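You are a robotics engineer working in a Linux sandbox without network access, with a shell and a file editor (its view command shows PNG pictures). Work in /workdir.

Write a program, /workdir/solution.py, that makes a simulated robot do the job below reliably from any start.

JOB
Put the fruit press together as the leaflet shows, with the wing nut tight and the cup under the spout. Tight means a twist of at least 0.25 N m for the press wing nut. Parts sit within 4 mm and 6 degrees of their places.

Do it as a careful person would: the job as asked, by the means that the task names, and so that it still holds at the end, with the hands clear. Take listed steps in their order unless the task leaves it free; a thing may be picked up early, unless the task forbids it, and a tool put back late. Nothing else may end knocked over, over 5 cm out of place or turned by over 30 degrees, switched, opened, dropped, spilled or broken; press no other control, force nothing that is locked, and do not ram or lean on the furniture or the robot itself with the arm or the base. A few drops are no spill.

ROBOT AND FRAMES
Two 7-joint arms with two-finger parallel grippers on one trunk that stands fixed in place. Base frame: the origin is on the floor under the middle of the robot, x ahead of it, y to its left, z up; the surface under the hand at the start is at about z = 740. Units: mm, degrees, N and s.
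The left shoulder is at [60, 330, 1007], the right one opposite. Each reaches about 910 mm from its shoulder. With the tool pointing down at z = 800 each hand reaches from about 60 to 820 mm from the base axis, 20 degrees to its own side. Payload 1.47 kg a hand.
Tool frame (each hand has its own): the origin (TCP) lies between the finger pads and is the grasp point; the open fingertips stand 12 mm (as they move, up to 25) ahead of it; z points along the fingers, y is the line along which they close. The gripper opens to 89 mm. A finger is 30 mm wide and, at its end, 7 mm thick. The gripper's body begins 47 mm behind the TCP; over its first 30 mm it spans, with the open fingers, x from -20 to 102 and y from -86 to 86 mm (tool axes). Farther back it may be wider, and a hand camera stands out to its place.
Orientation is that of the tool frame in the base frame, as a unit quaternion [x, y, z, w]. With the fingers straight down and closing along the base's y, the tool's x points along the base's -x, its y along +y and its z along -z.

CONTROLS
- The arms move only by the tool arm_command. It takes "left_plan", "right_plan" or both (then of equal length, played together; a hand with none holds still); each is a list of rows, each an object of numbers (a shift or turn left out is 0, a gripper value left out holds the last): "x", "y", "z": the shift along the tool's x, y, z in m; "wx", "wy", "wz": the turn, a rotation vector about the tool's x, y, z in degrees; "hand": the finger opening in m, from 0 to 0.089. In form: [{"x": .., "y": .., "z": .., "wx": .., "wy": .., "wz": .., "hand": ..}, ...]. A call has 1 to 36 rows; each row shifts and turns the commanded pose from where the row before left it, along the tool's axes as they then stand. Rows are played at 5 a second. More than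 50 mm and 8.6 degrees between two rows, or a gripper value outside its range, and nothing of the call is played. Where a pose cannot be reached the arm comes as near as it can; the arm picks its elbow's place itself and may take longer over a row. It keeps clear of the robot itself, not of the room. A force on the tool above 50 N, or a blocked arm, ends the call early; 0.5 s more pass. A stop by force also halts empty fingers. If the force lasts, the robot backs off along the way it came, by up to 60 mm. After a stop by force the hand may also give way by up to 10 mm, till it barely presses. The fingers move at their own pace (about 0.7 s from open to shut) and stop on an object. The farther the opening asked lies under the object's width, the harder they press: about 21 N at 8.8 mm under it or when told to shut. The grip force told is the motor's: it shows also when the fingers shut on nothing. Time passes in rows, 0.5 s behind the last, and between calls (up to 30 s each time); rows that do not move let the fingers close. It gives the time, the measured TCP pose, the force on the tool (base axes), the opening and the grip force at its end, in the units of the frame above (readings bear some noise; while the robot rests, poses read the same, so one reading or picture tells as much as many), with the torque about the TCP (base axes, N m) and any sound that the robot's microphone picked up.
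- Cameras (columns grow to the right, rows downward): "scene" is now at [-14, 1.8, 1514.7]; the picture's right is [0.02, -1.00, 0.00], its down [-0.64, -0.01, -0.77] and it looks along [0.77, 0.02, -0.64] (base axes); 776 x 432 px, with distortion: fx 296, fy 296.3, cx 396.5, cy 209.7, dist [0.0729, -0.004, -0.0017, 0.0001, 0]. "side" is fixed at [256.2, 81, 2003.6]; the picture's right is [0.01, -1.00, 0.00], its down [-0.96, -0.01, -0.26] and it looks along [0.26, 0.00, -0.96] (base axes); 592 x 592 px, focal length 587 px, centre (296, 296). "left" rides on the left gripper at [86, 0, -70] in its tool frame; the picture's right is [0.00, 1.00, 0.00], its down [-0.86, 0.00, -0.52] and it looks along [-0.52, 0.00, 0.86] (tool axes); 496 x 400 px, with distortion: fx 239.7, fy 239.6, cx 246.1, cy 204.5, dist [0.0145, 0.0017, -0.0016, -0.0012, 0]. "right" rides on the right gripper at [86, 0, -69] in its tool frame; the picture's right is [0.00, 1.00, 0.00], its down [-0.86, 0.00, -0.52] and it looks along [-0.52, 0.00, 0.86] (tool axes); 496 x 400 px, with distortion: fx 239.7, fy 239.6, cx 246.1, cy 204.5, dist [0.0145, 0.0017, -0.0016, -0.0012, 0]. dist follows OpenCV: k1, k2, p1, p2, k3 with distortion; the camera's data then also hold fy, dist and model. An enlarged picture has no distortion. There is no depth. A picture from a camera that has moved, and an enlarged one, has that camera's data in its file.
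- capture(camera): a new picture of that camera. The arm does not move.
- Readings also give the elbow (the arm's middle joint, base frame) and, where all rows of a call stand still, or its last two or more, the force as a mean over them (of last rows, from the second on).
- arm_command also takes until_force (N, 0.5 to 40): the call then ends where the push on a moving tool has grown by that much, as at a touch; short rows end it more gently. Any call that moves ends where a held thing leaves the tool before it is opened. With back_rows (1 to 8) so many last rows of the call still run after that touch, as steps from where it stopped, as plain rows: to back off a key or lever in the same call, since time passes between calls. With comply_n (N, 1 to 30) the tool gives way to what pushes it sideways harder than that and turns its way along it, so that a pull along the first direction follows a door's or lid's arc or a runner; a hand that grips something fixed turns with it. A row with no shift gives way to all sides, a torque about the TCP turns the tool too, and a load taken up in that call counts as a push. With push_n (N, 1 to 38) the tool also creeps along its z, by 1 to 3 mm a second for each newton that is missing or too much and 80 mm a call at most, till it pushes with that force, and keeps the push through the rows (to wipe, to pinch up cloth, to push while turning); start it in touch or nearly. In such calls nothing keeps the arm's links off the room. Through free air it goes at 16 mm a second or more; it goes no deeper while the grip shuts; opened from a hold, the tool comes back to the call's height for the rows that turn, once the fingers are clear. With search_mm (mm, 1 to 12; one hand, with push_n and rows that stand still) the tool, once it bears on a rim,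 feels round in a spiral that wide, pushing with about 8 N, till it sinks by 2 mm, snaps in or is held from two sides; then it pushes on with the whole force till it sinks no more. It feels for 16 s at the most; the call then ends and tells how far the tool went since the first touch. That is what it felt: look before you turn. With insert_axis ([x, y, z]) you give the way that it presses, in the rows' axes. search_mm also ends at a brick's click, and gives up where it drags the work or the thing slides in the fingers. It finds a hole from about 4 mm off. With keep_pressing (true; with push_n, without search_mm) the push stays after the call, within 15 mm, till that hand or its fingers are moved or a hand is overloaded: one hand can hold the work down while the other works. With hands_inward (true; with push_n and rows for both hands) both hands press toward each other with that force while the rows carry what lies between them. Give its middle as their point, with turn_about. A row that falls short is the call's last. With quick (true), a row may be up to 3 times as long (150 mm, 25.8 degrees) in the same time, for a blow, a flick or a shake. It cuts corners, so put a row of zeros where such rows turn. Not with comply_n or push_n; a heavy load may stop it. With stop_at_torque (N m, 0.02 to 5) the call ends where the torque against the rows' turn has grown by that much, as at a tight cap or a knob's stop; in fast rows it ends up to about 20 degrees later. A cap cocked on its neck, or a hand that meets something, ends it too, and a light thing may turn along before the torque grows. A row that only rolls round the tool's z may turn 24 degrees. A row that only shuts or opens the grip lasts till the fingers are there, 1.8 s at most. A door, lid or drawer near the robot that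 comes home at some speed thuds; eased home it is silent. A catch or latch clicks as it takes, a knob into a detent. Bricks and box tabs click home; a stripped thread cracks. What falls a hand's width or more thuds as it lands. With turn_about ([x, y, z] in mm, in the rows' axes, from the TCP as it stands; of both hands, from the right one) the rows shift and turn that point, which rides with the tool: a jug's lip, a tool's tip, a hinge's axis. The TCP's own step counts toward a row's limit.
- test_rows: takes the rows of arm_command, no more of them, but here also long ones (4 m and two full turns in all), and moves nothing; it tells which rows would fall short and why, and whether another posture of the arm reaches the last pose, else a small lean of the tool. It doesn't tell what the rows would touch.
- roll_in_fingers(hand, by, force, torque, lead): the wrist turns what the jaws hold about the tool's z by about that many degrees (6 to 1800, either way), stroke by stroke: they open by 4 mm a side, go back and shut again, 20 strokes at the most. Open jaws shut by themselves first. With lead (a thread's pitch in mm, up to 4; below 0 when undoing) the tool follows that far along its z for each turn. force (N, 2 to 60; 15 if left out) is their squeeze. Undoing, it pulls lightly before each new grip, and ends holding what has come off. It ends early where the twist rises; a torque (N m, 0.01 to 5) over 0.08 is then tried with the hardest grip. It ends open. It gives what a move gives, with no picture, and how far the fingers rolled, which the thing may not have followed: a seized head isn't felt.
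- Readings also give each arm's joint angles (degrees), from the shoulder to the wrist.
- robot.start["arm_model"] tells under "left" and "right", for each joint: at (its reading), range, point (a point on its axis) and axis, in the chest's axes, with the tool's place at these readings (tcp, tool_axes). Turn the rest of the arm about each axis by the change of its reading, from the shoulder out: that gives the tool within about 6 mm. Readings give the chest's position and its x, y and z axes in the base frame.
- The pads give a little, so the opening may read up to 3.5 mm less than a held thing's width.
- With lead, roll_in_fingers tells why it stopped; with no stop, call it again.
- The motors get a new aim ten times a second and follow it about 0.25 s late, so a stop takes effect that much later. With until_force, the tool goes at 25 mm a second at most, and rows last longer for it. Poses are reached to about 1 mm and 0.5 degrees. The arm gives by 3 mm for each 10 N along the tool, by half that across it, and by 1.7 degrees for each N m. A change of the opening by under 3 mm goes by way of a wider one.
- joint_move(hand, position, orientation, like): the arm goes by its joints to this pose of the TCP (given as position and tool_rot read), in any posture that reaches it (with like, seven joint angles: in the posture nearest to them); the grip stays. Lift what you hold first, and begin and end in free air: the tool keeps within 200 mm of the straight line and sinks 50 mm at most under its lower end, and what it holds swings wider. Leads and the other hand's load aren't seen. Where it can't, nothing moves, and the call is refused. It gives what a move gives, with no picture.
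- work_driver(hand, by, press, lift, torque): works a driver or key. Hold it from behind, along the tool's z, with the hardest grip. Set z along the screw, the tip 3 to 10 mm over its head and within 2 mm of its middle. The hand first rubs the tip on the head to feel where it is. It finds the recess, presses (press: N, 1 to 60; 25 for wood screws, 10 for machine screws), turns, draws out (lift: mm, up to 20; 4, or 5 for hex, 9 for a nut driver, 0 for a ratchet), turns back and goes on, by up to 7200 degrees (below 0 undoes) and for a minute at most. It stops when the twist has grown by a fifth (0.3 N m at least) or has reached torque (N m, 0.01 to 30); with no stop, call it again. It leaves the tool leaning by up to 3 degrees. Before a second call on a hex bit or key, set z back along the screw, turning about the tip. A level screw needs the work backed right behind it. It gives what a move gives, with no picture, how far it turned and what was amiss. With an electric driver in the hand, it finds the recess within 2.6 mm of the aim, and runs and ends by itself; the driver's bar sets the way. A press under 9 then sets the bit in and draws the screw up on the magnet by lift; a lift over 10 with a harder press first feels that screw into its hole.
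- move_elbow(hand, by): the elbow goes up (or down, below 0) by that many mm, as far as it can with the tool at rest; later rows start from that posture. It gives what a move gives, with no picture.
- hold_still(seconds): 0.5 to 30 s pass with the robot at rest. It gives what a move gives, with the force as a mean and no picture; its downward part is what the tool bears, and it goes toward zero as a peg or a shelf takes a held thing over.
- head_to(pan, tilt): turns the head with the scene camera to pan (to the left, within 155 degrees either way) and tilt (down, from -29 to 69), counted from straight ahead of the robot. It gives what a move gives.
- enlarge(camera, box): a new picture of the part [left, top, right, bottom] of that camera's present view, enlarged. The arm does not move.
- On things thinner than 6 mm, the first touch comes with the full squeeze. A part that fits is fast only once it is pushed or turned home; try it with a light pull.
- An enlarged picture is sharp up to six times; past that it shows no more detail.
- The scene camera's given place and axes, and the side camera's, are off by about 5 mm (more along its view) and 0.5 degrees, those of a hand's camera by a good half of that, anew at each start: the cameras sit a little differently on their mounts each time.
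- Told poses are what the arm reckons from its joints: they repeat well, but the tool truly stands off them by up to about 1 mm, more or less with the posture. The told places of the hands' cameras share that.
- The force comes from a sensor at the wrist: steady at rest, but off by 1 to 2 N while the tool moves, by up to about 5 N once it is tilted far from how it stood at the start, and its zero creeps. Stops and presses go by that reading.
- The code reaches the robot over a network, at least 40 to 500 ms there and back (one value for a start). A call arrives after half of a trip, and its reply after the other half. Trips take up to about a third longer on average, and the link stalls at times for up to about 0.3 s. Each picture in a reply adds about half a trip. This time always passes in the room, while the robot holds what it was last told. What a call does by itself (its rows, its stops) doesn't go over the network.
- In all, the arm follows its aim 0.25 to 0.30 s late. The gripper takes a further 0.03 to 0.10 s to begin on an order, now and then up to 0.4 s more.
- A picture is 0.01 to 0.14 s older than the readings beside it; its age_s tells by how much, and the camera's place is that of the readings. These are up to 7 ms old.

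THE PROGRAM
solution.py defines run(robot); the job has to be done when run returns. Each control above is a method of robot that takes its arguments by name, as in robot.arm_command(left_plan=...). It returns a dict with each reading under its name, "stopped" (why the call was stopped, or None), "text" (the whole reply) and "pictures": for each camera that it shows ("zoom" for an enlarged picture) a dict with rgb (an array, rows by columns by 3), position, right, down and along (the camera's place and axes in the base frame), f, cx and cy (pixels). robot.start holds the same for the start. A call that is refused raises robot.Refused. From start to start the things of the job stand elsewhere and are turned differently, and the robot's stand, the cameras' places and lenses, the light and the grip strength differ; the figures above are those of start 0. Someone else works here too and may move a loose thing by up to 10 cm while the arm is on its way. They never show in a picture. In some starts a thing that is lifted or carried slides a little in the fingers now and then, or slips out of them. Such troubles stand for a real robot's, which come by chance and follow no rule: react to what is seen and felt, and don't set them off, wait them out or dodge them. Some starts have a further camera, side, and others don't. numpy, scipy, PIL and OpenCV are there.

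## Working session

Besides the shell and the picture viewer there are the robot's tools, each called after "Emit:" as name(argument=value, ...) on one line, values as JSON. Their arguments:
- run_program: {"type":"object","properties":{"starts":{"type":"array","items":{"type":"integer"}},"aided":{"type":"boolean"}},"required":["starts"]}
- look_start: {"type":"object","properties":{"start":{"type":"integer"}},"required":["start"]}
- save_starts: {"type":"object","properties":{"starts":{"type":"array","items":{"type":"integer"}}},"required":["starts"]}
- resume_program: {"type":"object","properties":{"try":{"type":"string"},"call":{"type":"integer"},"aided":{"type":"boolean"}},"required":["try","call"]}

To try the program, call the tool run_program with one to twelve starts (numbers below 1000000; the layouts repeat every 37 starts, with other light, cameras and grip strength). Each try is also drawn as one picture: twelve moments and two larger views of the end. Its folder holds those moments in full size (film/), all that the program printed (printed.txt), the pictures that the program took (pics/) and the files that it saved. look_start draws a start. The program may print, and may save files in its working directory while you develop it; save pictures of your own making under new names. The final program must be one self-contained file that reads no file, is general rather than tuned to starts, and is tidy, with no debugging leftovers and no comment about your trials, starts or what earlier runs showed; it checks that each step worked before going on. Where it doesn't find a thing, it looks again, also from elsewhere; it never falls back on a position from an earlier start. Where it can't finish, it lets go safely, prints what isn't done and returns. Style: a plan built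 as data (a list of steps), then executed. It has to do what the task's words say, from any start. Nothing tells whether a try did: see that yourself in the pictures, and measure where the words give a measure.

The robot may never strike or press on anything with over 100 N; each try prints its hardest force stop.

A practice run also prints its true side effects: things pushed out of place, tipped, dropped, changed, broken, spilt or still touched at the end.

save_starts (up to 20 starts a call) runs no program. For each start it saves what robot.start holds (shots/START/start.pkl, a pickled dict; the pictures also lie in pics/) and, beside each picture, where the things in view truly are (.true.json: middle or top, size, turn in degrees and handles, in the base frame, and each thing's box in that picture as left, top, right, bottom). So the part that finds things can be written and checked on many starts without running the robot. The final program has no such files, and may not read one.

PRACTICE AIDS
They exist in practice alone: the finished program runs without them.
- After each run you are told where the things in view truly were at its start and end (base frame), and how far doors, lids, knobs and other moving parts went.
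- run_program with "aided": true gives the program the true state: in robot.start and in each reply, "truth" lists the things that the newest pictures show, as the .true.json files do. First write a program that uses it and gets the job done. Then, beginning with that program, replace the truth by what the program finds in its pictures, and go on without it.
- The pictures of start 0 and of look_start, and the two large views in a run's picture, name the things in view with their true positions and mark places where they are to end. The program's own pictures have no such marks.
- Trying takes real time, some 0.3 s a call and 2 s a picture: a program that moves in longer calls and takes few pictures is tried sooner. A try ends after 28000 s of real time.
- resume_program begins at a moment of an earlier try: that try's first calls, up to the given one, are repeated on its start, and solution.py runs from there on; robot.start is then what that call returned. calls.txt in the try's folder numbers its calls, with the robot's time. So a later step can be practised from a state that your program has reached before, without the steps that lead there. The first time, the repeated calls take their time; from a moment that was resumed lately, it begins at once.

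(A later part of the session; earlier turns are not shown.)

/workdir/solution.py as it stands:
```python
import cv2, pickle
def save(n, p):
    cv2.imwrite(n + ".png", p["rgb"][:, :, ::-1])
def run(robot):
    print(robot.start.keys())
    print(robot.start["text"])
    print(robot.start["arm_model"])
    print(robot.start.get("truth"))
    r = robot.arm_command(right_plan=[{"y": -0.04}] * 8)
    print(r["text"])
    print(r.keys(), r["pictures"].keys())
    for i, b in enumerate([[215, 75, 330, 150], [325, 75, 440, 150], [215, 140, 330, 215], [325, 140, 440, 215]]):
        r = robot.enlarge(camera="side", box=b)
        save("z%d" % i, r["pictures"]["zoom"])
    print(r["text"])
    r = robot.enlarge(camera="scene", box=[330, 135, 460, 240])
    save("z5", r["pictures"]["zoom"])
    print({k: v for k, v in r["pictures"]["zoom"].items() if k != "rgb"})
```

View /workdir/runs/002_start0/z0.png

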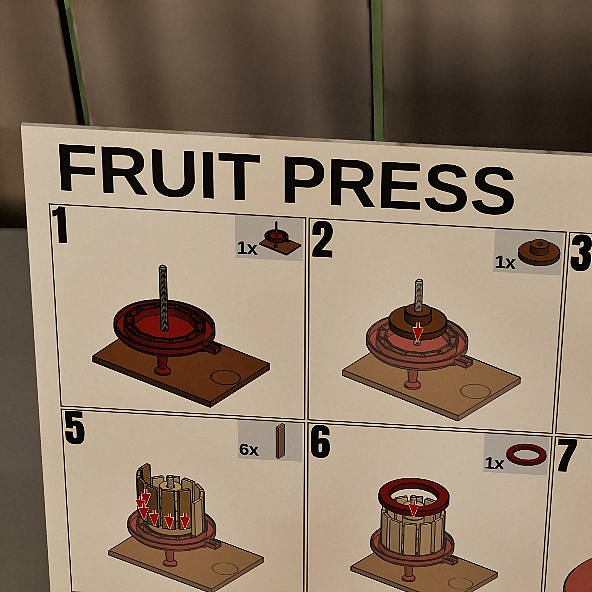

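View /workdir/runs/002_start0/z1.png

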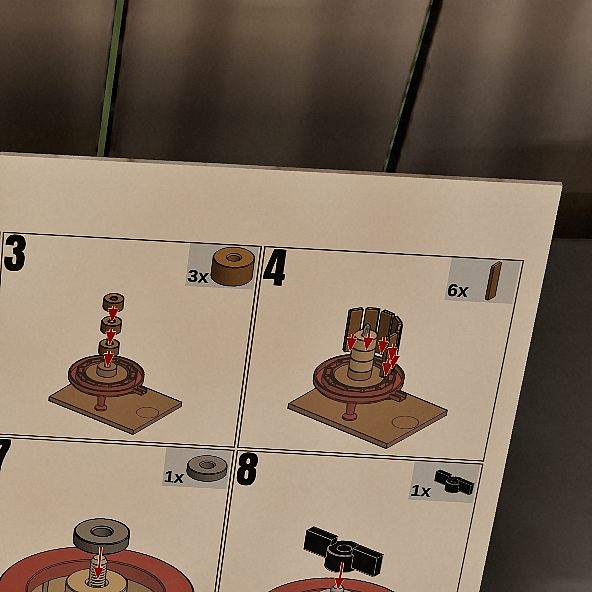

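View /workdir/runs/002_start0/z2.png

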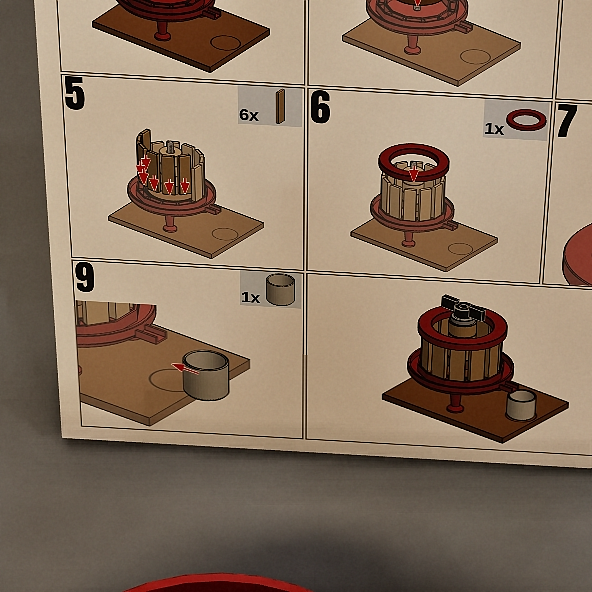

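View /workdir/runs/002_start0/z3.png

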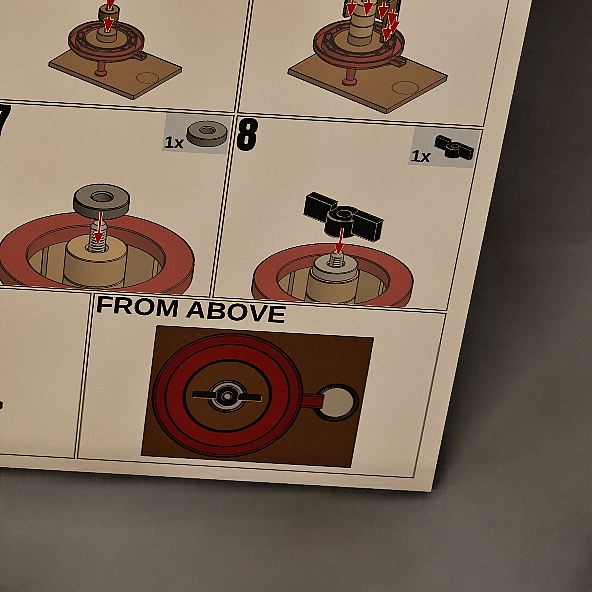

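View /workdir/runs/002_start0/film.png

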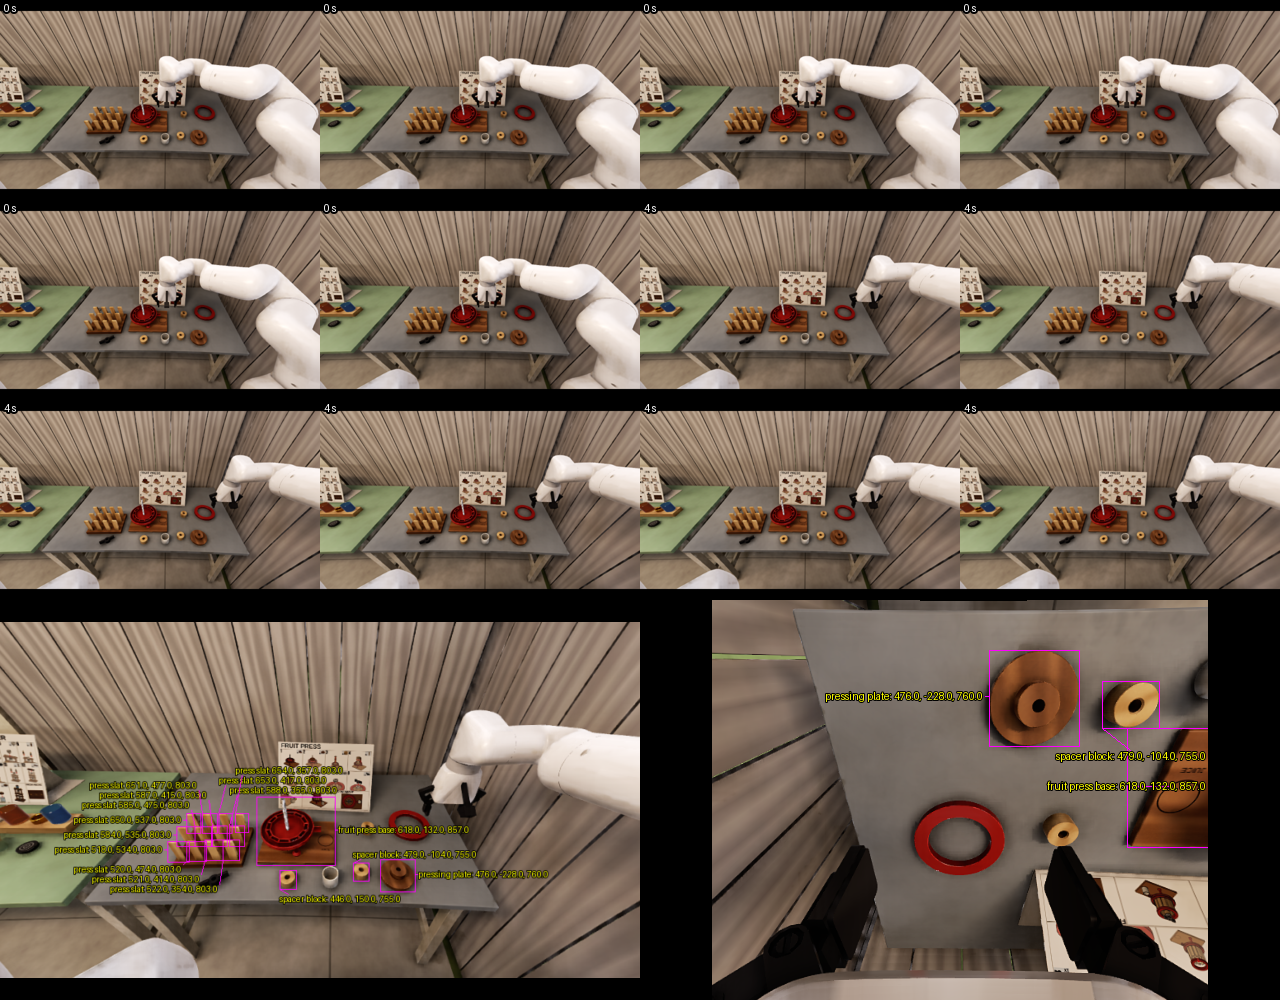

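```bash
cd /workdir; mkdir -p tmp; cat > tmp/mont.py <<'EOF'
import pickle, cv2, numpy as np, json, sys
ims=[]
for s in range(20):
    d=pickle.load(open(f'shots/{s}/start.pkl','rb'))
    print(s, list(d['pictures']), d['left_position'], d['right_position'], d['head pan, tilt'], d['chest position'], d['left_joint angles'], d['right_joint angles'])
    t=json.load(open(f'shots/{s}/pics/000_scene.true.json'))['things']
    print('    ', [(x['name'][:12],x['centre'],x['yaw']) for x in t if x['name']!='press slat'], [(x['centre'],x['yaw']) for x in t if x['name']=='press slat'][::11], len([x for x in t if x['name']=='press slat']))
    im=d['pictures']['scene']['rgb'][120:400,130:650,::-1].copy()
    cv2.putText(im,str(s),(5,20),0,0.8,(0,255,0),2)
    ims.append(im)
for k in range(2):
    a=ims[k*10:k*10+10]+[np.zeros_like(ims[0])]*2
    cv2.imwrite(f'tmp/m{k}.png',np.vstack([np.hstack(a[i:i+3]) for i in range(0,12,3)]))
EOF
python3 tmp/mont.py
```

```text
0 ['scene', 'right', 'left', 'side'] [234.6, 690.7, 1097.4] [517.9, -4.2, 1018.8] [1.2, 39.6] [0.0, -0.0, 1006.9] [-36.5, -16.4, -23.2, 110.9, -6.3, 84.2, 121.7] [14.2, 18.3, 25.8, 86.9, -8.2, 76.6, -139.2]
     [('fruit press ', [618.0, 132.0, 857.0], -90.0), ('pressing pla', [476.0, -228.0, 760.0], -169.0), ('spacer block', [479.0, -104.0, 755.0], 136.0), ('spacer block', [446.0, 150.0, 755.0], 164.0)] [([518.0, 534.0, 803.0], -89.0), ([654.0, 357.0, 803.0], -89.0)] 12
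1 ['scene', 'right', 'left', 'side'] [444.1, 130.4, 1045.4] [426.1, -181.6, 1063.2] [-21.4, 56.5] [-0.1, 0.0, 1007.0] [52.7, -9.9, -23.2, 113.8, -4.0, 75.3, -149.1] [82.9, -27.6, -48.4, 117.2, -20.5, 82.4, -139.1]
     [('fruit press ', [460.0, -128.0, 857.0], -90.0), ('pressing pla', [275.0, -552.0, 760.0], -68.0), ('spacer block', [310.0, -121.0, 755.0], 178.0), ('spacer block', [468.0, -339.0, 755.0], -25.0)] [([406.0, 264.0, 803.0], -78.0), ([572.0, 116.0, 803.0], -78.0)] 12
2 ['scene', 'right', 'left', 'side'] [433.4, 472.1, 1042.3] [462.6, 13.6, 1030.1] [18.5, 55.3] [0.0, 0.0, 1007.0] [-72.7, -22.6, 43.6, 120.0, 15.7, 77.3, 145.1] [29.0, 10.2, 12.8, 94.4, -2.3, 75.7, -137.9]
     [('fruit press ', [399.0, 249.0, 857.0], -90.0), ('pressing pla', [347.0, -143.0, 760.0], 0.0), ('spacer block', [310.0, 23.0, 755.0], -139.0), ('spacer block', [582.0, 167.0, 755.0], -143.0)] [([369.0, 625.0, 803.0], -90.0), ([501.0, 445.0, 803.0], -90.0)] 12
3 ['scene', 'right', 'left', 'side'] [351.6, 301.0, 1105.4] [462.5, -19.8, 1054.9] [11.6, 56.8] [-0.0, -0.1, 1006.9] [57.0, -44.8, -31.1, 124.3, -21.4, 95.7, -148.4] [26.1, 5.7, 12.3, 95.8, -1.3, 78.6, -141.4]
     [('fruit press ', [449.0, 78.0, 857.0], -91.0), ('pressing pla', [348.0, -361.0, 760.0], -86.0), ('spacer block', [479.0, -144.0, 755.0], 70.0), ('spacer block', [379.0, -131.0, 755.0], -54.0)] [([466.0, 453.0, 803.0], -89.0), ([602.0, 276.0, 803.0], -89.0)] 12
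4 ['scene', 'right', 'left', 'side'] [462.6, 11.5, 1057.1] [387.6, -398.7, 1055.8] [-32.4, 56.7] [0.0, -0.1, 1006.9] [31.3, 6.8, 7.6, 94.1, -0.9, 79.2, -141.0] [-64.1, -38.8, 37.9, 127.8, 22.7, 84.8, 145.0]
     [('fruit press ', [396.0, -292.0, 857.0], 86.0), ('pressing pla', [281.0, -694.0, 760.0], 141.0), ('spacer block', [406.0, -513.0, 755.0], -47.0), ('spacer block', [421.0, -607.0, 755.0], -68.0)] [([441.0, 115.0, 803.0], -89.0), ([575.0, -64.0, 803.0], -89.0)] 12
5 ['scene', 'right', 'left', 'side'] [410.6, 474.2, 1085.1] [386.0, 66.1, 1051.3] [9.4, 53.2] [-0.1, 0.1, 1006.8] [-35.1, -19.6, 10.5, 116.9, 3.4, 82.4, 154.3] [46.6, 6.6, 4.2, 95.2, -0.5, 78.2, -129.1]
     [('fruit press ', [505.0, 148.0, 857.0], -89.0), ('pressing pla', [402.0, -282.0, 760.0], 97.0), ('spacer block', [334.0, 51.0, 755.0], 42.0), ('spacer block', [496.0, -83.0, 755.0], -135.0)] [([434.0, 519.0, 803.0], -89.0), ([570.0, 342.0, 803.0], -89.0)] 12
6 ['scene', 'right', 'left', 'side'] [425.1, 508.9, 1071.5] [388.4, 48.0, 1093.6] [10.8, 57.0] [-0.0, -0.1, 1006.9] [-55.5, -15.8, 25.3, 114.4, 6.8, 80.0, 147.8] [44.6, 4.8, 4.7, 90.5, -0.4, 84.8, -130.7]
     [('fruit press ', [410.0, 222.0, 857.0], -90.0), ('pressing pla', [297.0, -199.0, 760.0], -62.0), ('spacer block', [571.0, 175.0, 755.0], -48.0), ('spacer block', [377.0, -39.0, 755.0], -21.0)] [([330.0, 605.0, 803.0], -85.0), ([479.0, 438.0, 803.0], -85.0)] 12
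7 ['scene', 'right', 'left', 'side'] [414.5, 207.2, 1031.6] [414.9, -204.9, 1029.4] [-10.0, 47.3] [-0.0, 0.0, 1006.8] [38.1, -21.0, -16.1, 126.3, -6.1, 74.1, -155.4] [79.5, -32.5, -47.9, 125.3, -24.0, 78.9, -138.5]
     [('fruit press ', [628.0, -120.0, 857.0], -180.0), ('pressing pla', [539.0, -566.0, 760.0], 108.0), ('spacer block', [522.0, -444.0, 755.0], 68.0), ('spacer block', [548.0, -286.0, 755.0], -130.0)] [([565.0, 228.0, 803.0], -93.0), ([688.0, 42.0, 803.0], -93.0)] 12
8 ['scene', 'right', 'left', 'side'] [378.3, 516.7, 1108.2] [456.0, 80.6, 1008.3] [19.1, 56.0] [-0.1, 0.0, 1007.0] [-42.3, -20.9, 9.4, 114.2, 3.4, 86.4, 146.3] [41.5, 18.7, 5.6, 86.1, -2.0, 75.2, -132.6]
     [('fruit press ', [406.0, 164.0, 857.0], -91.0), ('pressing pla', [419.0, -253.0, 760.0], -90.0), ('spacer block', [562.0, -18.0, 755.0], -1.0), ('spacer block', [395.0, -68.0, 755.0], 176.0)] [([464.0, 599.0, 803.0], -117.0), ([500.0, 379.0, 803.0], -117.0)] 12
9 ['scene', 'right', 'left', 'side'] [543.5, 322.6, 1019.1] [385.0, -71.9, 1075.8] [-4.9, 52.0] [-0.1, 0.1, 1007.1] [-99.4, -29.8, 84.4, 105.6, 30.3, 79.2, 157.9] [41.0, -12.4, -2.2, 112.2, -0.5, 80.2, -141.1]
     [('fruit press ', [637.0, 9.0, 857.0], 165.0), ('pressing pla', [555.0, -381.0, 760.0], -110.0), ('spacer block', [418.0, -22.0, 755.0], 69.0), ('spacer block', [576.0, -222.0, 755.0], -92.0)] [([642.0, 397.0, 803.0], -97.0), ([752.0, 203.0, 803.0], -97.0)] 12
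10 ['scene', 'right', 'left', 'side'] [407.6, 480.1, 1047.6] [456.9, 73.1, 1008.6] [9.0, 49.5] [-0.0, 0.1, 1006.9] [-41.1, -20.3, 15.0, 123.3, 5.3, 76.5, 151.7] [41.1, 17.8, 5.3, 87.4, -1.7, 74.9, -133.5]
     [('fruit press ', [528.0, 175.0, 857.0], -110.0), ('pressing pla', [570.0, -245.0, 760.0], 14.0), ('spacer block', [571.0, -56.0, 755.0], -98.0), ('spacer block', [731.0, 152.0, 755.0], 161.0)] [([577.0, 588.0, 803.0], -83.0), ([730.0, 426.0, 803.0], -83.0)] 12
11 ['scene', 'right', 'left', 'side'] [348.4, 477.3, 1110.6] [462.6, 15.7, 1102.0] [9.0, 57.5] [0.0, -0.1, 1007.0] [-45.0, -30.1, 12.7, 120.4, 6.3, 89.1, 145.9] [32.5, 11.6, 9.6, 80.7, -1.9, 87.9, -138.1]
     [('fruit press ', [404.0, 124.0, 857.0], -90.0), ('pressing pla', [369.0, -336.0, 760.0], -157.0), ('spacer block', [233.0, 28.0, 755.0], 160.0), ('spacer block', [461.0, -98.0, 755.0], 32.0)] [([330.0, 522.0, 803.0], -91.0), ([459.0, 340.0, 803.0], -91.0)] 12
12 ['scene', 'right', 'left', 'side'] [352.1, 517.1, 1110.6] [459.2, 61.7, 1029.0] [21.7, 55.2] [-0.2, -0.1, 1006.9] [-52.3, -25.8, 14.7, 117.1, 6.4, 87.9, 140.7] [41.0, 16.1, 4.1, 86.4, -1.2, 77.4, -134.7]
     [('fruit press ', [460.0, 273.0, 857.0], -90.0), ('pressing pla', [410.0, -9.0, 760.0], -6.0), ('spacer block', [616.0, 135.0, 755.0], 73.0), ('spacer block', [292.0, 87.0, 755.0], -162.0)] [([399.0, 661.0, 803.0], -81.0), ([558.0, 505.0, 803.0], -81.0)] 12
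13 ['scene', 'right', 'left', 'side'] [401.2, 521.9, 1110.5] [461.6, 30.0, 1020.8] [20.3, 55.4] [-0.0, 0.0, 1007.0] [-55.1, -17.6, 21.1, 109.9, 6.3, 86.7, 144.7] [33.6, 12.3, 9.3, 93.0, -1.9, 75.0, -136.8]
     [('fruit press ', [440.0, 275.0, 857.0], -93.0), ('pressing pla', [331.0, -72.0, 760.0], 29.0), ('spacer block', [435.0, 78.0, 755.0], -169.0), ('spacer block', [615.0, 183.0, 755.0], -13.0)] [([471.0, 713.0, 803.0], -95.0), ([587.0, 523.0, 803.0], -95.0)] 12
14 ['scene', 'right', 'left', 'side'] [415.2, 335.5, 1015.4] [390.6, -29.9, 1050.4] [3.3, 57.9] [0.1, 0.0, 1007.1] [-58.9, -37.1, 45.7, 130.7, 26.0, 78.4, 154.7] [38.8, -6.5, 3.3, 110.3, 0.2, 76.1, -138.0]
     [('fruit press ', [407.0, 37.0, 857.0], -99.0), ('pressing pla', [407.0, -207.0, 760.0], -2.0), ('spacer block', [231.0, -80.0, 755.0], 17.0), ('spacer block', [226.0, 144.0, 755.0], 55.0)] [([417.0, 445.0, 803.0], -94.0), ([536.0, 256.0, 803.0], -94.0)] 12
15 ['scene', 'right', 'left', 'side'] [428.6, 318.1, 1003.2] [382.7, -80.6, 1087.5] [-3.7, 55.4] [-0.2, -0.3, 1007.0] [-51.2, -30.7, 44.2, 130.7, 21.8, 73.5, 162.1] [44.0, -13.8, -5.5, 111.6, -1.2, 82.0, -141.2]
     [('fruit press ', [491.0, -12.0, 857.0], -101.0), ('pressing pla', [316.0, -449.0, 760.0], -69.0), ('spacer block', [380.0, -299.0, 755.0], -84.0), ('spacer block', [456.0, -241.0, 755.0], -102.0)] [([387.0, 415.0, 803.0], -101.0), ([483.0, 214.0, 803.0], -101.0)] 12
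16 ['scene', 'right', 'left', 'side'] [353.0, 496.7, 1104.8] [461.7, 21.8, 1078.4] [9.7, 55.7] [0.2, 0.1, 1007.0] [-53.0, -28.4, 17.0, 119.7, 8.0, 87.7, 141.9] [34.0, 11.5, 8.3, 84.6, -1.7, 84.1, -137.8]
     [('fruit press ', [494.0, 170.0, 857.0], -88.0), ('pressing pla', [310.0, -155.0, 760.0], -155.0), ('spacer block', [281.0, 18.0, 755.0], 84.0), ('spacer block', [308.0, 212.0, 755.0], -126.0)] [([369.0, 596.0, 803.0], -88.0), ([508.0, 421.0, 803.0], -88.0)] 12
17 ['scene', 'right', 'left', 'side'] [186.8, 710.4, 1019.2] [503.9, 10.3, 1049.5] [22.4, 53.5] [0.0, -0.0, 1007.0] [-79.4, -15.0, 6.9, 123.8, 2.0, 71.0, 106.8] [22.3, 17.2, 18.7, 82.4, -5.5, 81.4, -139.0]
     [('fruit press ', [512.0, 292.0, 857.0], -96.0), ('pressing pla', [327.0, -40.0, 760.0], 85.0), ('spacer block', [467.0, 84.0, 755.0], 21.0), ('spacer block', [327.0, 348.0, 755.0], 44.0)] [([392.0, 673.0, 803.0], -90.0), ([523.0, 492.0, 803.0], -90.0)] 12
18 ['scene', 'right', 'left', 'side'] [308.7, 644.1, 1111.6] [450.1, -105.9, 1034.9] [-3.7, 51.5] [0.0, 0.1, 1006.9] [-33.0, -15.1, -15.7, 108.2, -4.0, 86.4, 132.1] [30.8, -5.5, -0.8, 111.8, -0.1, 73.8, -150.0]
     [('fruit press ', [636.0, 25.0, 857.0], -166.0), ('pressing pla', [502.0, -361.0, 760.0], -157.0), ('spacer block', [546.0, -192.0, 755.0], -64.0), ('spacer block', [664.0, -167.0, 755.0], -104.0)] [([462.0, 405.0, 803.0], -78.0), ([628.0, 255.0, 803.0], -78.0)] 12
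19 ['scene', 'right', 'left', 'side'] [393.4, 494.6, 1110.7] [462.8, -2.2, 1050.5] [8.8, 52.7] [0.1, 0.2, 1007.0] [-34.7, -20.1, 6.7, 113.3, 2.3, 86.7, 151.4] [30.3, 7.9, 9.6, 93.8, -1.3, 78.3, -139.9]
     [('fruit press ', [516.0, 146.0, 857.0], -91.0), ('pressing pla', [391.0, -219.0, 760.0], 22.0), ('spacer block', [400.0, -81.0, 755.0], -152.0), ('spacer block', [354.0, 153.0, 755.0], 16.0)] [([497.0, 527.0, 803.0], -83.0), ([649.0, 364.0, 803.0], -83.0)] 12
```

View /workdir/tmp/m0.png

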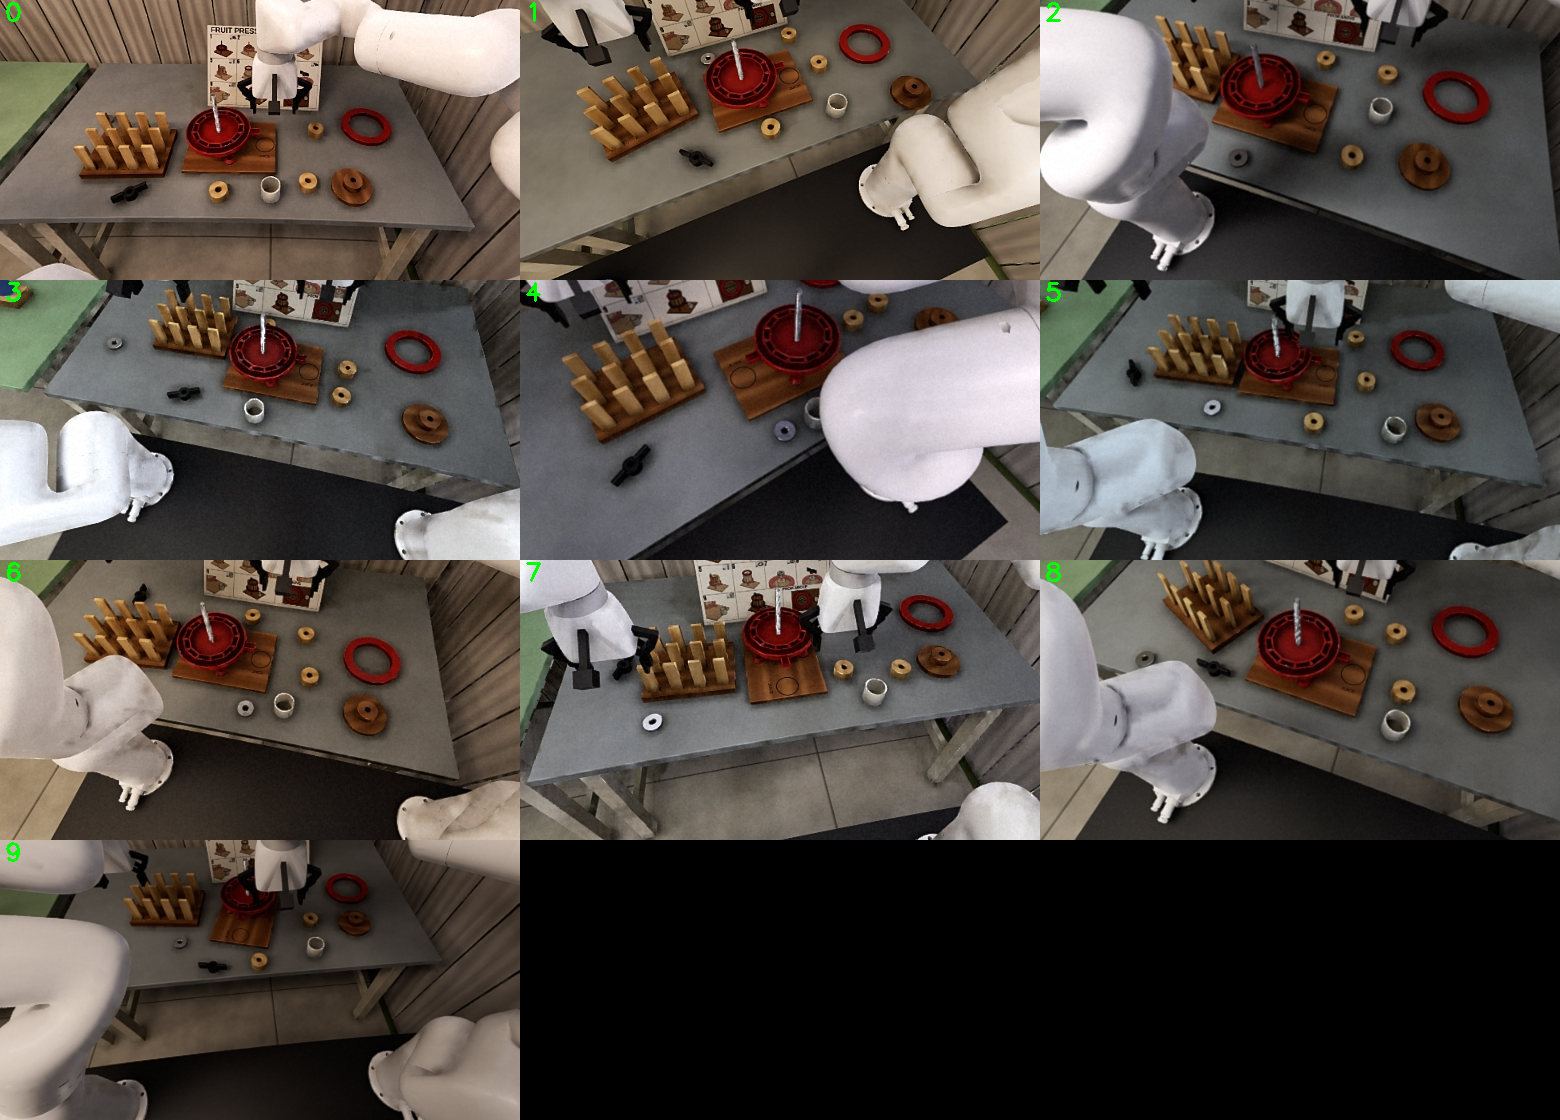

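View /workdir/tmp/m1.png

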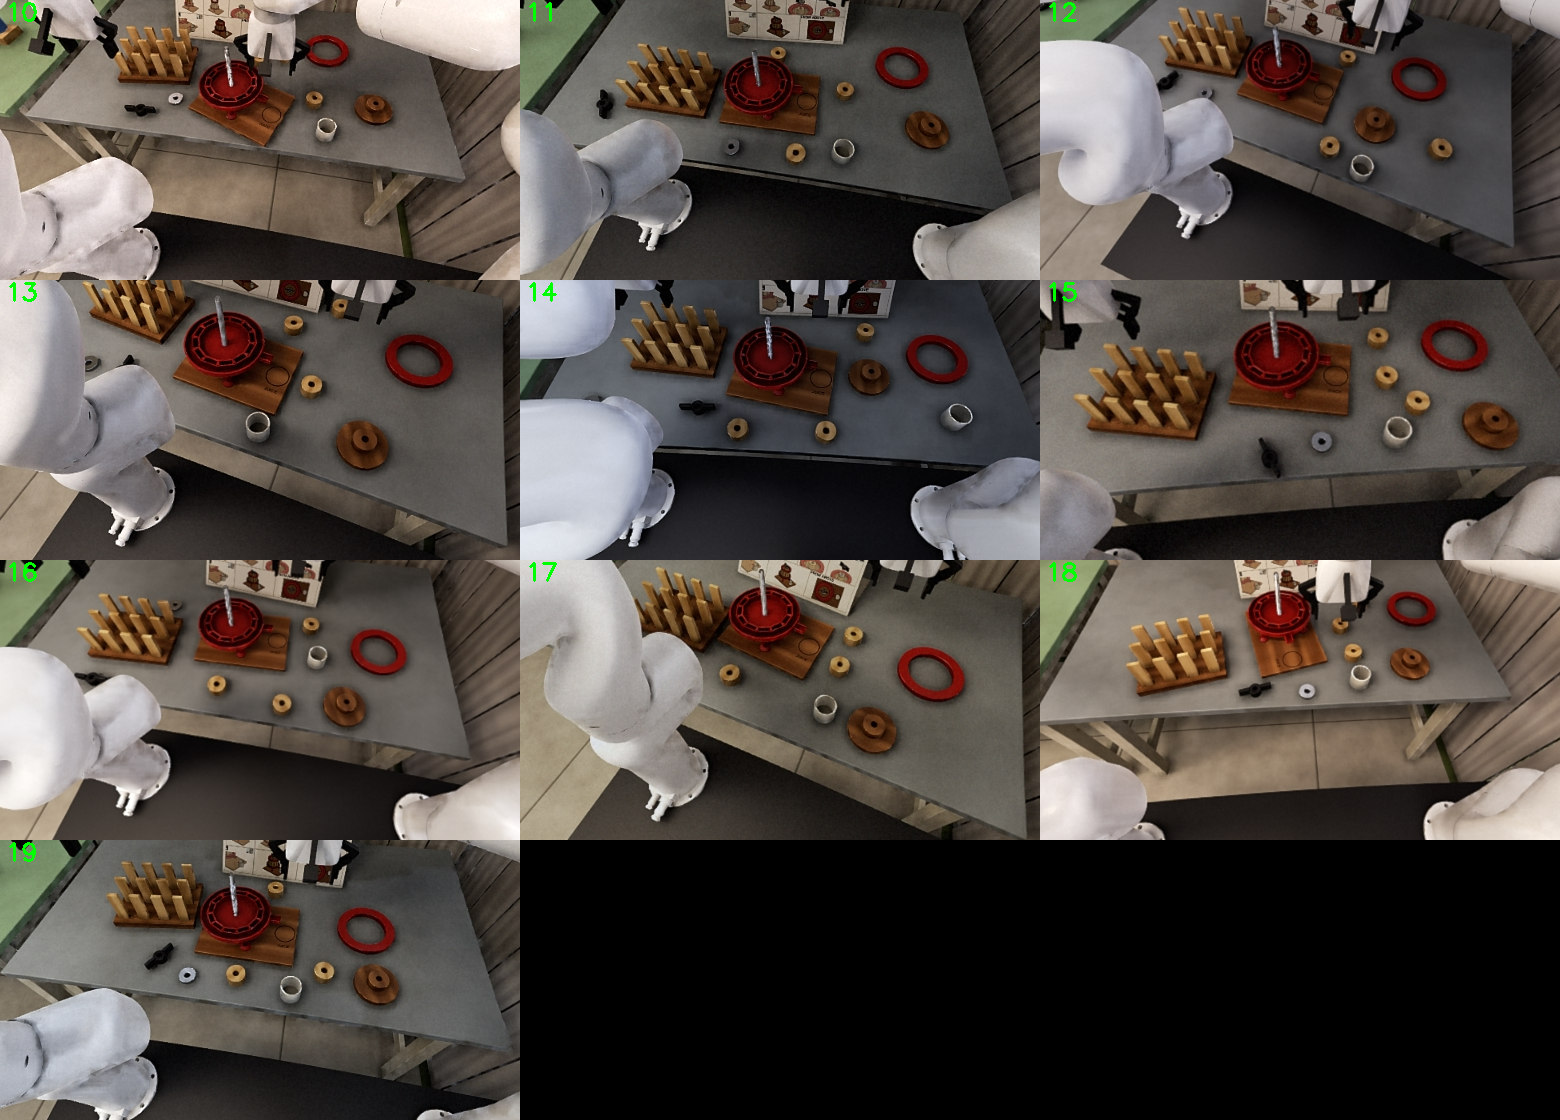

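```bash
cd /workdir; cat > tmp/sz.py <<'EOF'
import json,glob,collections,pickle
S=collections.defaultdict(collections.Counter)
for s in range(20):
    seen={}
    for f in glob.glob(f'shots/{s}/pics/*.true.json'):
        for x in json.load(open(f))['things']:
            S[x['name']][(tuple(x['size']),tuple(x['foot_top_z']),tuple(k for k in x if k not in('name','centre','size','yaw','tilt','foot_top_z','box')))]+=1
    d=pickle.load(open(f'shots/{s}/start.pkl','rb'))
    print(s,[(k,p['rgb'].shape[:2],p['f'],p.get('dist'),p['position'].round() if k in('scene','side') else '') for k,p in d['pictures'].items() if k!='left'])
for k,v in S.items(): print(k,dict(v))
EOF
python3 tmp/sz.py
```

```text
0 [('scene', (432, 776), 296.0, array([ 0.0729, -0.004 , -0.0017,  0.0001,  0.    ]), array([ -14.,    2., 1515.])), ('right', (400, 496), 239.7, array([ 0.0145,  0.0017, -0.0016, -0.0012,  0.    ]), ''), ('side', (592, 592), 587.0, None, array([ 256.,   81., 2004.]))]
1 [('scene', (432, 776), 290.0, array([ 0.0729, -0.004 , -0.0017,  0.0001,  0.    ]), array([ -34.,  -26., 1491.])), ('right', (400, 496), 239.7, array([ 0.0145,  0.0017, -0.0016, -0.0012,  0.    ]), ''), ('side', (592, 592), 548.8, None, array([ 761., -277., 1846.]))]
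2 [('scene', (432, 776), 328.1, array([ 0.0729, -0.004 , -0.0017,  0.0001,  0.    ]), array([ -32.,   23., 1492.])), ('right', (400, 496), 239.7, array([ 0.0145,  0.0017, -0.0016, -0.0012,  0.    ]), ''), ('side', (592, 592), 682.5, None, array([ 345.,  -57., 1919.]))]
3 [('scene', (432, 776), 278.3, array([ 0.0729, -0.004 , -0.0017,  0.0001,  0.    ]), array([ -31.,   14., 1490.])), ('right', (400, 496), 239.7, array([ 0.0145,  0.0017, -0.0016, -0.0012,  0.    ]), ''), ('side', (592, 592), 576.5, None, array([ 627.,  -97., 1983.]))]
4 [('scene', (432, 776), 361.1, array([ 0.0729, -0.004 , -0.0017,  0.0001,  0.    ]), array([ -41.,  -39., 1491.])), ('right', (400, 496), 239.7, array([ 0.0145,  0.0017, -0.0016, -0.0012,  0.    ]), ''), ('side', (592, 592), 748.0, None, array([ -73., -364., 2182.]))]
5 [('scene', (432, 776), 293.8, array([ 0.0729, -0.004 , -0.0017,  0.0001,  0.    ]), array([ -27.,   12., 1495.])), ('right', (400, 496), 239.7, array([ 0.0145,  0.0017, -0.0016, -0.0012,  0.    ]), ''), ('side', (592, 592), 618.9, None, array([ 286.,  167., 1952.]))]
6 [('scene', (432, 776), 279.7, array([ 0.0729, -0.004 , -0.0017,  0.0001,  0.    ]), array([ -31.,   14., 1490.])), ('right', (400, 496), 239.7, array([ 0.0145,  0.0017, -0.0016, -0.0012,  0.    ]), ''), ('side', (592, 592), 665.6, None, array([ 149.,   69., 1889.]))]
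7 [('scene', (432, 776), 341.7, array([ 0.0729, -0.004 , -0.0017,  0.0001,  0.    ]), array([ -21.,  -14., 1503.])), ('right', (400, 496), 239.7, array([ 0.0145,  0.0017, -0.0016, -0.0012,  0.    ]), ''), ('side', (592, 592), 716.7, None, array([ 101., -508., 2239.]))]
8 [('scene', (432, 776), 339.6, array([ 0.0729, -0.004 , -0.0017,  0.0001,  0.    ]), array([ -33.,   24., 1491.])), ('right', (400, 496), 239.7, array([ 0.0145,  0.0017, -0.0016, -0.0012,  0.    ]), ''), ('side', (592, 592), 551.2, None, array([ 114.,  -31., 1888.]))]
9 [('scene', (432, 776), 262.3, array([ 0.0729, -0.004 , -0.0017,  0.0001,  0.    ]), array([ -25.,   -7., 1497.])), ('right', (400, 496), 239.7, array([ 0.0145,  0.0017, -0.0016, -0.0012,  0.    ]), ''), ('side', (592, 592), 603.6, None, array([ 355.,    3., 1877.]))]
10 [('scene', (432, 776), 284.3, array([ 0.0729, -0.004 , -0.0017,  0.0001,  0.    ]), array([ -23.,   12., 1500.])), ('right', (400, 496), 239.7, array([ 0.0145,  0.0017, -0.0016, -0.0012,  0.    ]), ''), ('side', (592, 592), 530.4, None, array([ 671.,   52., 1873.]))]
11 [('scene', (432, 776), 271.9, array([ 0.0729, -0.004 , -0.0017,  0.0001,  0.    ]), array([ -32.,   11., 1490.])), ('right', (400, 496), 239.7, array([ 0.0145,  0.0017, -0.0016, -0.0012,  0.    ]), ''), ('side', (592, 592), 603.5, None, array([ 516.,   19., 1966.]))]
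12 [('scene', (432, 776), 285.0, array([ 0.0729, -0.004 , -0.0017,  0.0001,  0.    ]), array([ -33.,   27., 1492.])), ('right', (400, 496), 239.7, array([ 0.0145,  0.0017, -0.0016, -0.0012,  0.    ]), ''), ('side', (592, 592), 535.4, None, array([ 328.,  111., 1914.]))]
13 [('scene', (432, 776), 347.3, array([ 0.0729, -0.004 , -0.0017,  0.0001,  0.    ]), array([ -33.,   26., 1492.])), ('right', (400, 496), 239.7, array([ 0.0145,  0.0017, -0.0016, -0.0012,  0.    ]), ''), ('side', (592, 592), 559.0, None, array([ 222.,  -21., 1894.]))]
14 [('scene', (432, 776), 295.4, array([ 0.0729, -0.004 , -0.0017,  0.0001,  0.    ]), array([ -31.,    4., 1489.])), ('right', (400, 496), 239.7, array([ 0.0145,  0.0017, -0.0016, -0.0012,  0.    ]), ''), ('side', (592, 592), 599.8, None, array([ 596.,  280., 1941.]))]
15 [('scene', (432, 776), 354.4, array([ 0.0729, -0.004 , -0.0017,  0.0001,  0.    ]), array([ -28.,   -5., 1492.])), ('right', (400, 496), 239.7, array([ 0.0145,  0.0017, -0.0016, -0.0012,  0.    ]), ''), ('side', (592, 592), 560.9, None, array([ 169., -248., 1904.]))]
16 [('scene', (432, 776), 281.6, array([ 0.0729, -0.004 , -0.0017,  0.0001,  0.    ]), array([ -30.,   12., 1492.])), ('right', (400, 496), 239.7, array([ 0.0145,  0.0017, -0.0016, -0.0012,  0.    ]), ''), ('side', (592, 592), 676.0, None, array([ 485.,   26., 2291.]))]
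17 [('scene', (432, 776), 318.7, array([ 0.0729, -0.004 , -0.0017,  0.0001,  0.    ]), array([ -32.,   29., 1495.])), ('right', (400, 496), 239.7, array([ 0.0145,  0.0017, -0.0016, -0.0012,  0.    ]), ''), ('side', (592, 592), 813.3, None, array([  84.,  476., 2267.]))]
18 [('scene', (432, 776), 294.0, array([ 0.0729, -0.004 , -0.0017,  0.0001,  0.    ]), array([ -24.,   -5., 1497.])), ('right', (400, 496), 239.7, array([ 0.0145,  0.0017, -0.0016, -0.0012,  0.    ]), ''), ('side', (592, 592), 572.8, None, array([ 301., -158., 2019.]))]
19 [('scene', (432, 776), 305.4, array([ 0.0729, -0.004 , -0.0017,  0.0001,  0.    ]), array([ -26.,   12., 1496.])), ('right', (400, 496), 239.7, array([ 0.0145,  0.0017, -0.0016, -0.0012,  0.    ]), ''), ('side', (592, 592), 813.3, None, array([  21.,   98., 2116.]))]
fruit press base {((285.0, 210.0, 235.0), (740.0, 975.0), ()): 80}
press slat {((29.0, 10.0, 115.0), (746.0, 861.0), ()): 960}
pressing plate {((114.0, 114.0, 40.0), (740.0, 780.0), ()): 80}
spacer block {((52.0, 52.0, 30.0), (740.0, 770.0), ()): 160}
```

```bash
cd /workdir; mkdir -p dev; cat > dev/xcore.py <<'EOF'
import math, pickle, time
import cv2
import numpy as np
from scipy.spatial.transform import Rotation as Rot

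def down(yaw):
    """tool down, tool x along base heading yaw (deg)"""
    c, s = math.cos(math.radians(yaw)), math.sin(math.radians(yaw))
    return np.array([[c, s, 0], [s, -c, 0], [0, 0, -1.0]])
SH = {"left": np.array([60., 330]), "right": np.array([60., -330])}
def wrap(a): return (a + 180) % 360 - 180
class X:
    def __init__(s, robot):
        s.robot = robot; s.r = robot.start; s.n = 0
    def pose(s, h):
        return np.array(s.r[h + "_position"], float), Rot.from_quat(s.r[h + "_tool_rot"]).as_matrix()
    def call(s, name, **k):
        r = getattr(s.robot, name)(**k)
        if "left_position" in r: s.r = r
        return r
    def rows(s, h, poses, hand=None):
        p, R = s.pose(h); out = []
        for q, Q in poses:
            d = R.T @ (q - p) / 1000; w = Rot.from_matrix(R.T @ Q).as_rotvec(degrees=True)
            row = dict(x=d[0], y=d[1], z=d[2], wx=w[0], wy=w[1], wz=w[2])
            row = {k: float(v) for k, v in row.items()}
            if hand is not None: row["hand"] = hand / 1000
            out.append(row); p, R = q, Q
        return out
    def az(s, h, p): d = p[:2] - SH[h]; return math.degrees(math.atan2(d[1], d[0]))
    def yaw(s, h):
        R = s.pose(h)[1]; return math.degrees(math.atan2(-R[0, 1], R[1, 1])) + 180
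    def go(s, h, q, yaw=None, hand=None, step=40, tilt=None, show=True, **k):
        p, R = s.pose(h); q = np.array(q, float)
        y0 = s.yaw(h)
        if yaw is None: yaw = y0
        t0 = wrap(y0 - s.az(h, p)); t1 = wrap(yaw - s.az(h, q))
        q7 = s.r[h + "_joint angles"][6] * (1 if h == "left" else -1)
        t0 = q7 + wrap(t0 - q7)
        dy = (t1 + s.az(h, q)) - (t0 + s.az(h, p))
        if abs(wrap(dy)) < 3: dy = wrap(dy)
        T0 = Rot.from_matrix(down(y0).T @ R).as_rotvec()
        T1 = np.zeros(3) if tilt is None else np.radians(tilt)
        n = max(1, math.ceil(max(np.linalg.norm(q - p) / step, (abs(dy) + math.degrees(np.linalg.norm(T1 - T0))) / 8)))
        poses = [(p + (q - p) * i / n, down(y0 + dy * i / n) @ Rot.from_rotvec(T0 + (T1 - T0) * i / n).as_matrix()) for i in range(1, n + 1)]
        while poses:
            r = s.call("arm_command", **{h + "_plan": s.rows(h, poses[:36], hand)}, **k); poses = poses[36:]
            if r["stopped"]: break
        if show: s.show(h, "go %s err %s" % (q.round(1), (s.pose(h)[0] - q).round(1)))
        return r
    def show(s, h, tag=""):
        r = s.r
        print(tag, "|", h, r[h + "_position"], "yaw %.1f" % wrap(s.yaw(h)), "tilt", (np.degrees(s.pose(h)[1][:2, 2])).round(2), "F", r[h + "_force"], "M", r[h + "_moment"], "w", r[h + "_grip_width"], r[h + "_gripper_force"], "q", r[h + "_joint angles"], r["stopped"], "t", r["time_s"], r.get("sound", ""))
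    def grip(s, h, w):
        r = s.call("arm_command", **{h + "_plan": [{"hand": w / 1000}]}); s.show(h, "grip %s" % w); return r
    def snap(s, cam, name, box=None):
        r = s.call("capture", camera=cam) if box is None else s.call("enlarge", camera=cam, box=[int(b) for b in box])
        p = dict(r["pictures"][cam if box is None else "zoom"])
        if cam in SH: p["tool"] = s.pose(cam); p["width"] = s.r[cam + "_grip_width"]
        cv2.imwrite(name + ".png", p["rgb"][:, :, ::-1]); pickle.dump(p, open(name + ".pkl", "wb"))
        return p
    def zoom(s, cam, name, pt, rad, base=None):
        if cam in SH:
            p, R = s.pose(cam); b = s.robot.start["pictures"][cam]
            if not hasattr(s, "mount"): s.mount = {}
            p0 = np.array(s.robot.start[cam + "_position"]); R0 = Rot.from_quat(s.robot.start[cam + "_tool_rot"]).as_matrix()
            C = p + R @ R0.T @ (b["position"] - p0); A = R @ R0.T @ np.array([b["right"], b["down"], b["along"]]).T
        else:
            b = base; C = b["position"]; A = np.array([b["right"], b["down"], b["along"]]).T
        v = A.T @ (np.array(pt) - C); u = b["f"] * v[:2] / v[2] + [b["cx"], b["cy"]]; rr = b["f"] * rad / v[2]
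        H, W = b["rgb"].shape[:2]
        return s.snap(cam, name, [max(0, u[0] - rr * W / H), max(0, u[1] - rr), min(W, u[0] + rr * W / H), min(H, u[1] + rr)])
    def over(s, h, pt, height, yaw, back=86):
        """camera straight over pt when back=86"""
        c, n = math.cos(math.radians(yaw)), math.sin(math.radians(yaw))
        return s.go(h, [pt[0] - back * c, pt[1] - back * n, height], yaw)
EOF
cat > dev/mk.sh <<'EOF'
#!/bin/bash
cat "$@" > /workdir/solution.py
EOF
chmod +x dev/mk.sh
cat > dev/vt.py <<'EOF'
import pickle, cv2, numpy as np
def load(f): return pickle.load(open(f,'rb'))
def proj(p, P):
    A=np.array([p['right'],p['down'],p['along']]); v=(np.asarray(P,float)-p['position'])@A.T
    x=v[...,0]/v[...,2]; y=v[...,1]/v[...,2]
    if p.get('dist') is not None:
        k1,k2,p1,p2,k3=p['dist']; r=x*x+y*y; g=1+k1*r+k2*r*r
        x,y=x*g+2*p1*x*y+p2*(r+2*x*x), y*g+p1*(r+2*y*y)+2*p2*x*y
    return np.stack([p['f']*x+p['cx'],p.get('fy',p['f'])*y+p['cy']],-1)
def back(p,u,z):
    u=np.asarray(u,float); d=(u[0]-p['cx'])/p['f']*p['right']+(u[1]-p['cy'])/p['f']*p['down']+p['along']
    return p['position']+d*(z-p['position'][2])/d[2]
def ortho(p,c,z,half,s):
    g=np.arange(-half,half,s); X=c[0]-g[:,None]+0*g[None]; Y=c[1]-g[None]+0*g[:,None]
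    u=proj(p,np.stack([X,Y,0*X+z],-1)).astype('f4')
    return cv2.remap(p['rgb'][:,:,::-1],u[...,0],u[...,1],cv2.INTER_CUBIC)
def sheet(files,out,cols=3,scale=1.0,gamma=1.0):
    ims=[cv2.imread(f) if isinstance(f,str) else f for f in files]
    h=max(i.shape[0] for i in ims); w=max(i.shape[1] for i in ims)
    ims=[cv2.copyMakeBorder(i,0,h-i.shape[0],0,w-i.shape[1],0) for i in ims]
    while len(ims)%cols: ims.append(0*ims[0])
    m=np.vstack([np.hstack(ims[i:i+cols]) for i in range(0,len(ims),cols)])
    if gamma!=1: m=(255*(m/255.)**gamma).astype('u1')
    if scale!=1: m=cv2.resize(m,None,fx=scale,fy=scale,interpolation=cv2.INTER_AREA if scale<1 else cv2.INTER_CUBIC)
    cv2.imwrite(out,m)
if __name__=='__main__':
    import sys
    sheet(sys.argv[4:],'/workdir/tmp/s.png',int(sys.argv[1]),float(sys.argv[2]),float(sys.argv[3]))
EOF
python3 - <<'EOF'
import sys; sys.path.insert(0,'/workdir/dev')
from vt import *
d=load('/workdir/shots/19/start.pkl')
p=d['pictures']['scene']
for n,u,z in [('hoop',(366+130,90+120),750),('nut',(159+130,116+120),750),('washer',(188+130,135+120),745),('cup',(291+130,146+120),790),('spindle',(234+130,38+120),975),('sp3',(276+130,47+120),770)]:
    print(n,back(p,u,z).round())
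EOF
```

```text
hoop [ 581. -203.  750.]
nut [394. 390. 750.]
washer [350. 290. 745.]
cup [337.   5. 790.]
spindle [512. 176. 975.]
sp3 [703.  92. 770.]
```

```bash
cd /workdir; cat > dev/e.py <<'EOF'
def run(robot):
    x = X(robot)
    x.go("right", [400, -400, 1050], 0)
    S = [514, 180]
    x.over("left", S, 1030, 0)
    x.snap("left", "b0"); x.zoom("left", "b1", [514, 180, 820], 105)
    x.over("left", S, 1030, -90)
    x.snap("left", "b2"); x.zoom("left", "b3", [514, 180, 820], 105); x.zoom("left", "b4", [514, 40, 780], 70)
    x.go("left", [514, 290, 950], 90)
    x.snap("left", "b5"); x.zoom("left", "b6", [514, 180, 820], 105); x.zoom("left", "b7", [514, 180, 950], 40)
    x.over("left", [394, 390], 900, 0)
    x.snap("left", "n0"); x.zoom("left", "n1", [394, 390, 750], 60);  x.zoom("left", "n2", [350, 290, 745], 45)
    x.go("left", [480, 445, 950], 0)
    x.snap("left", "r0"); x.zoom("left", "r1", [570, 445, 800], 140)
    x.go("left", [300, 500, 1050], 0)
    x.over("right", [581, -203], 900, 0)
    x.snap("right", "h0"); x.zoom("right", "h1", [581, -203, 750], 90); x.zoom("right", "h2", [391, -219, 760], 70)
    x.over("right", [400, -60], 900, 0)
    x.snap("right", "c0"); x.zoom("right", "c1", [337, 5, 770], 50); x.zoom("right", "c2", [400, -81, 760], 40)
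    x.grip("right", 0); x.snap("right", "g0")
    x.grip("right", 30); x.snap("right", "g1")
EOF
dev/mk.sh dev/xcore.py dev/e.py
```

```text
(no output)
```

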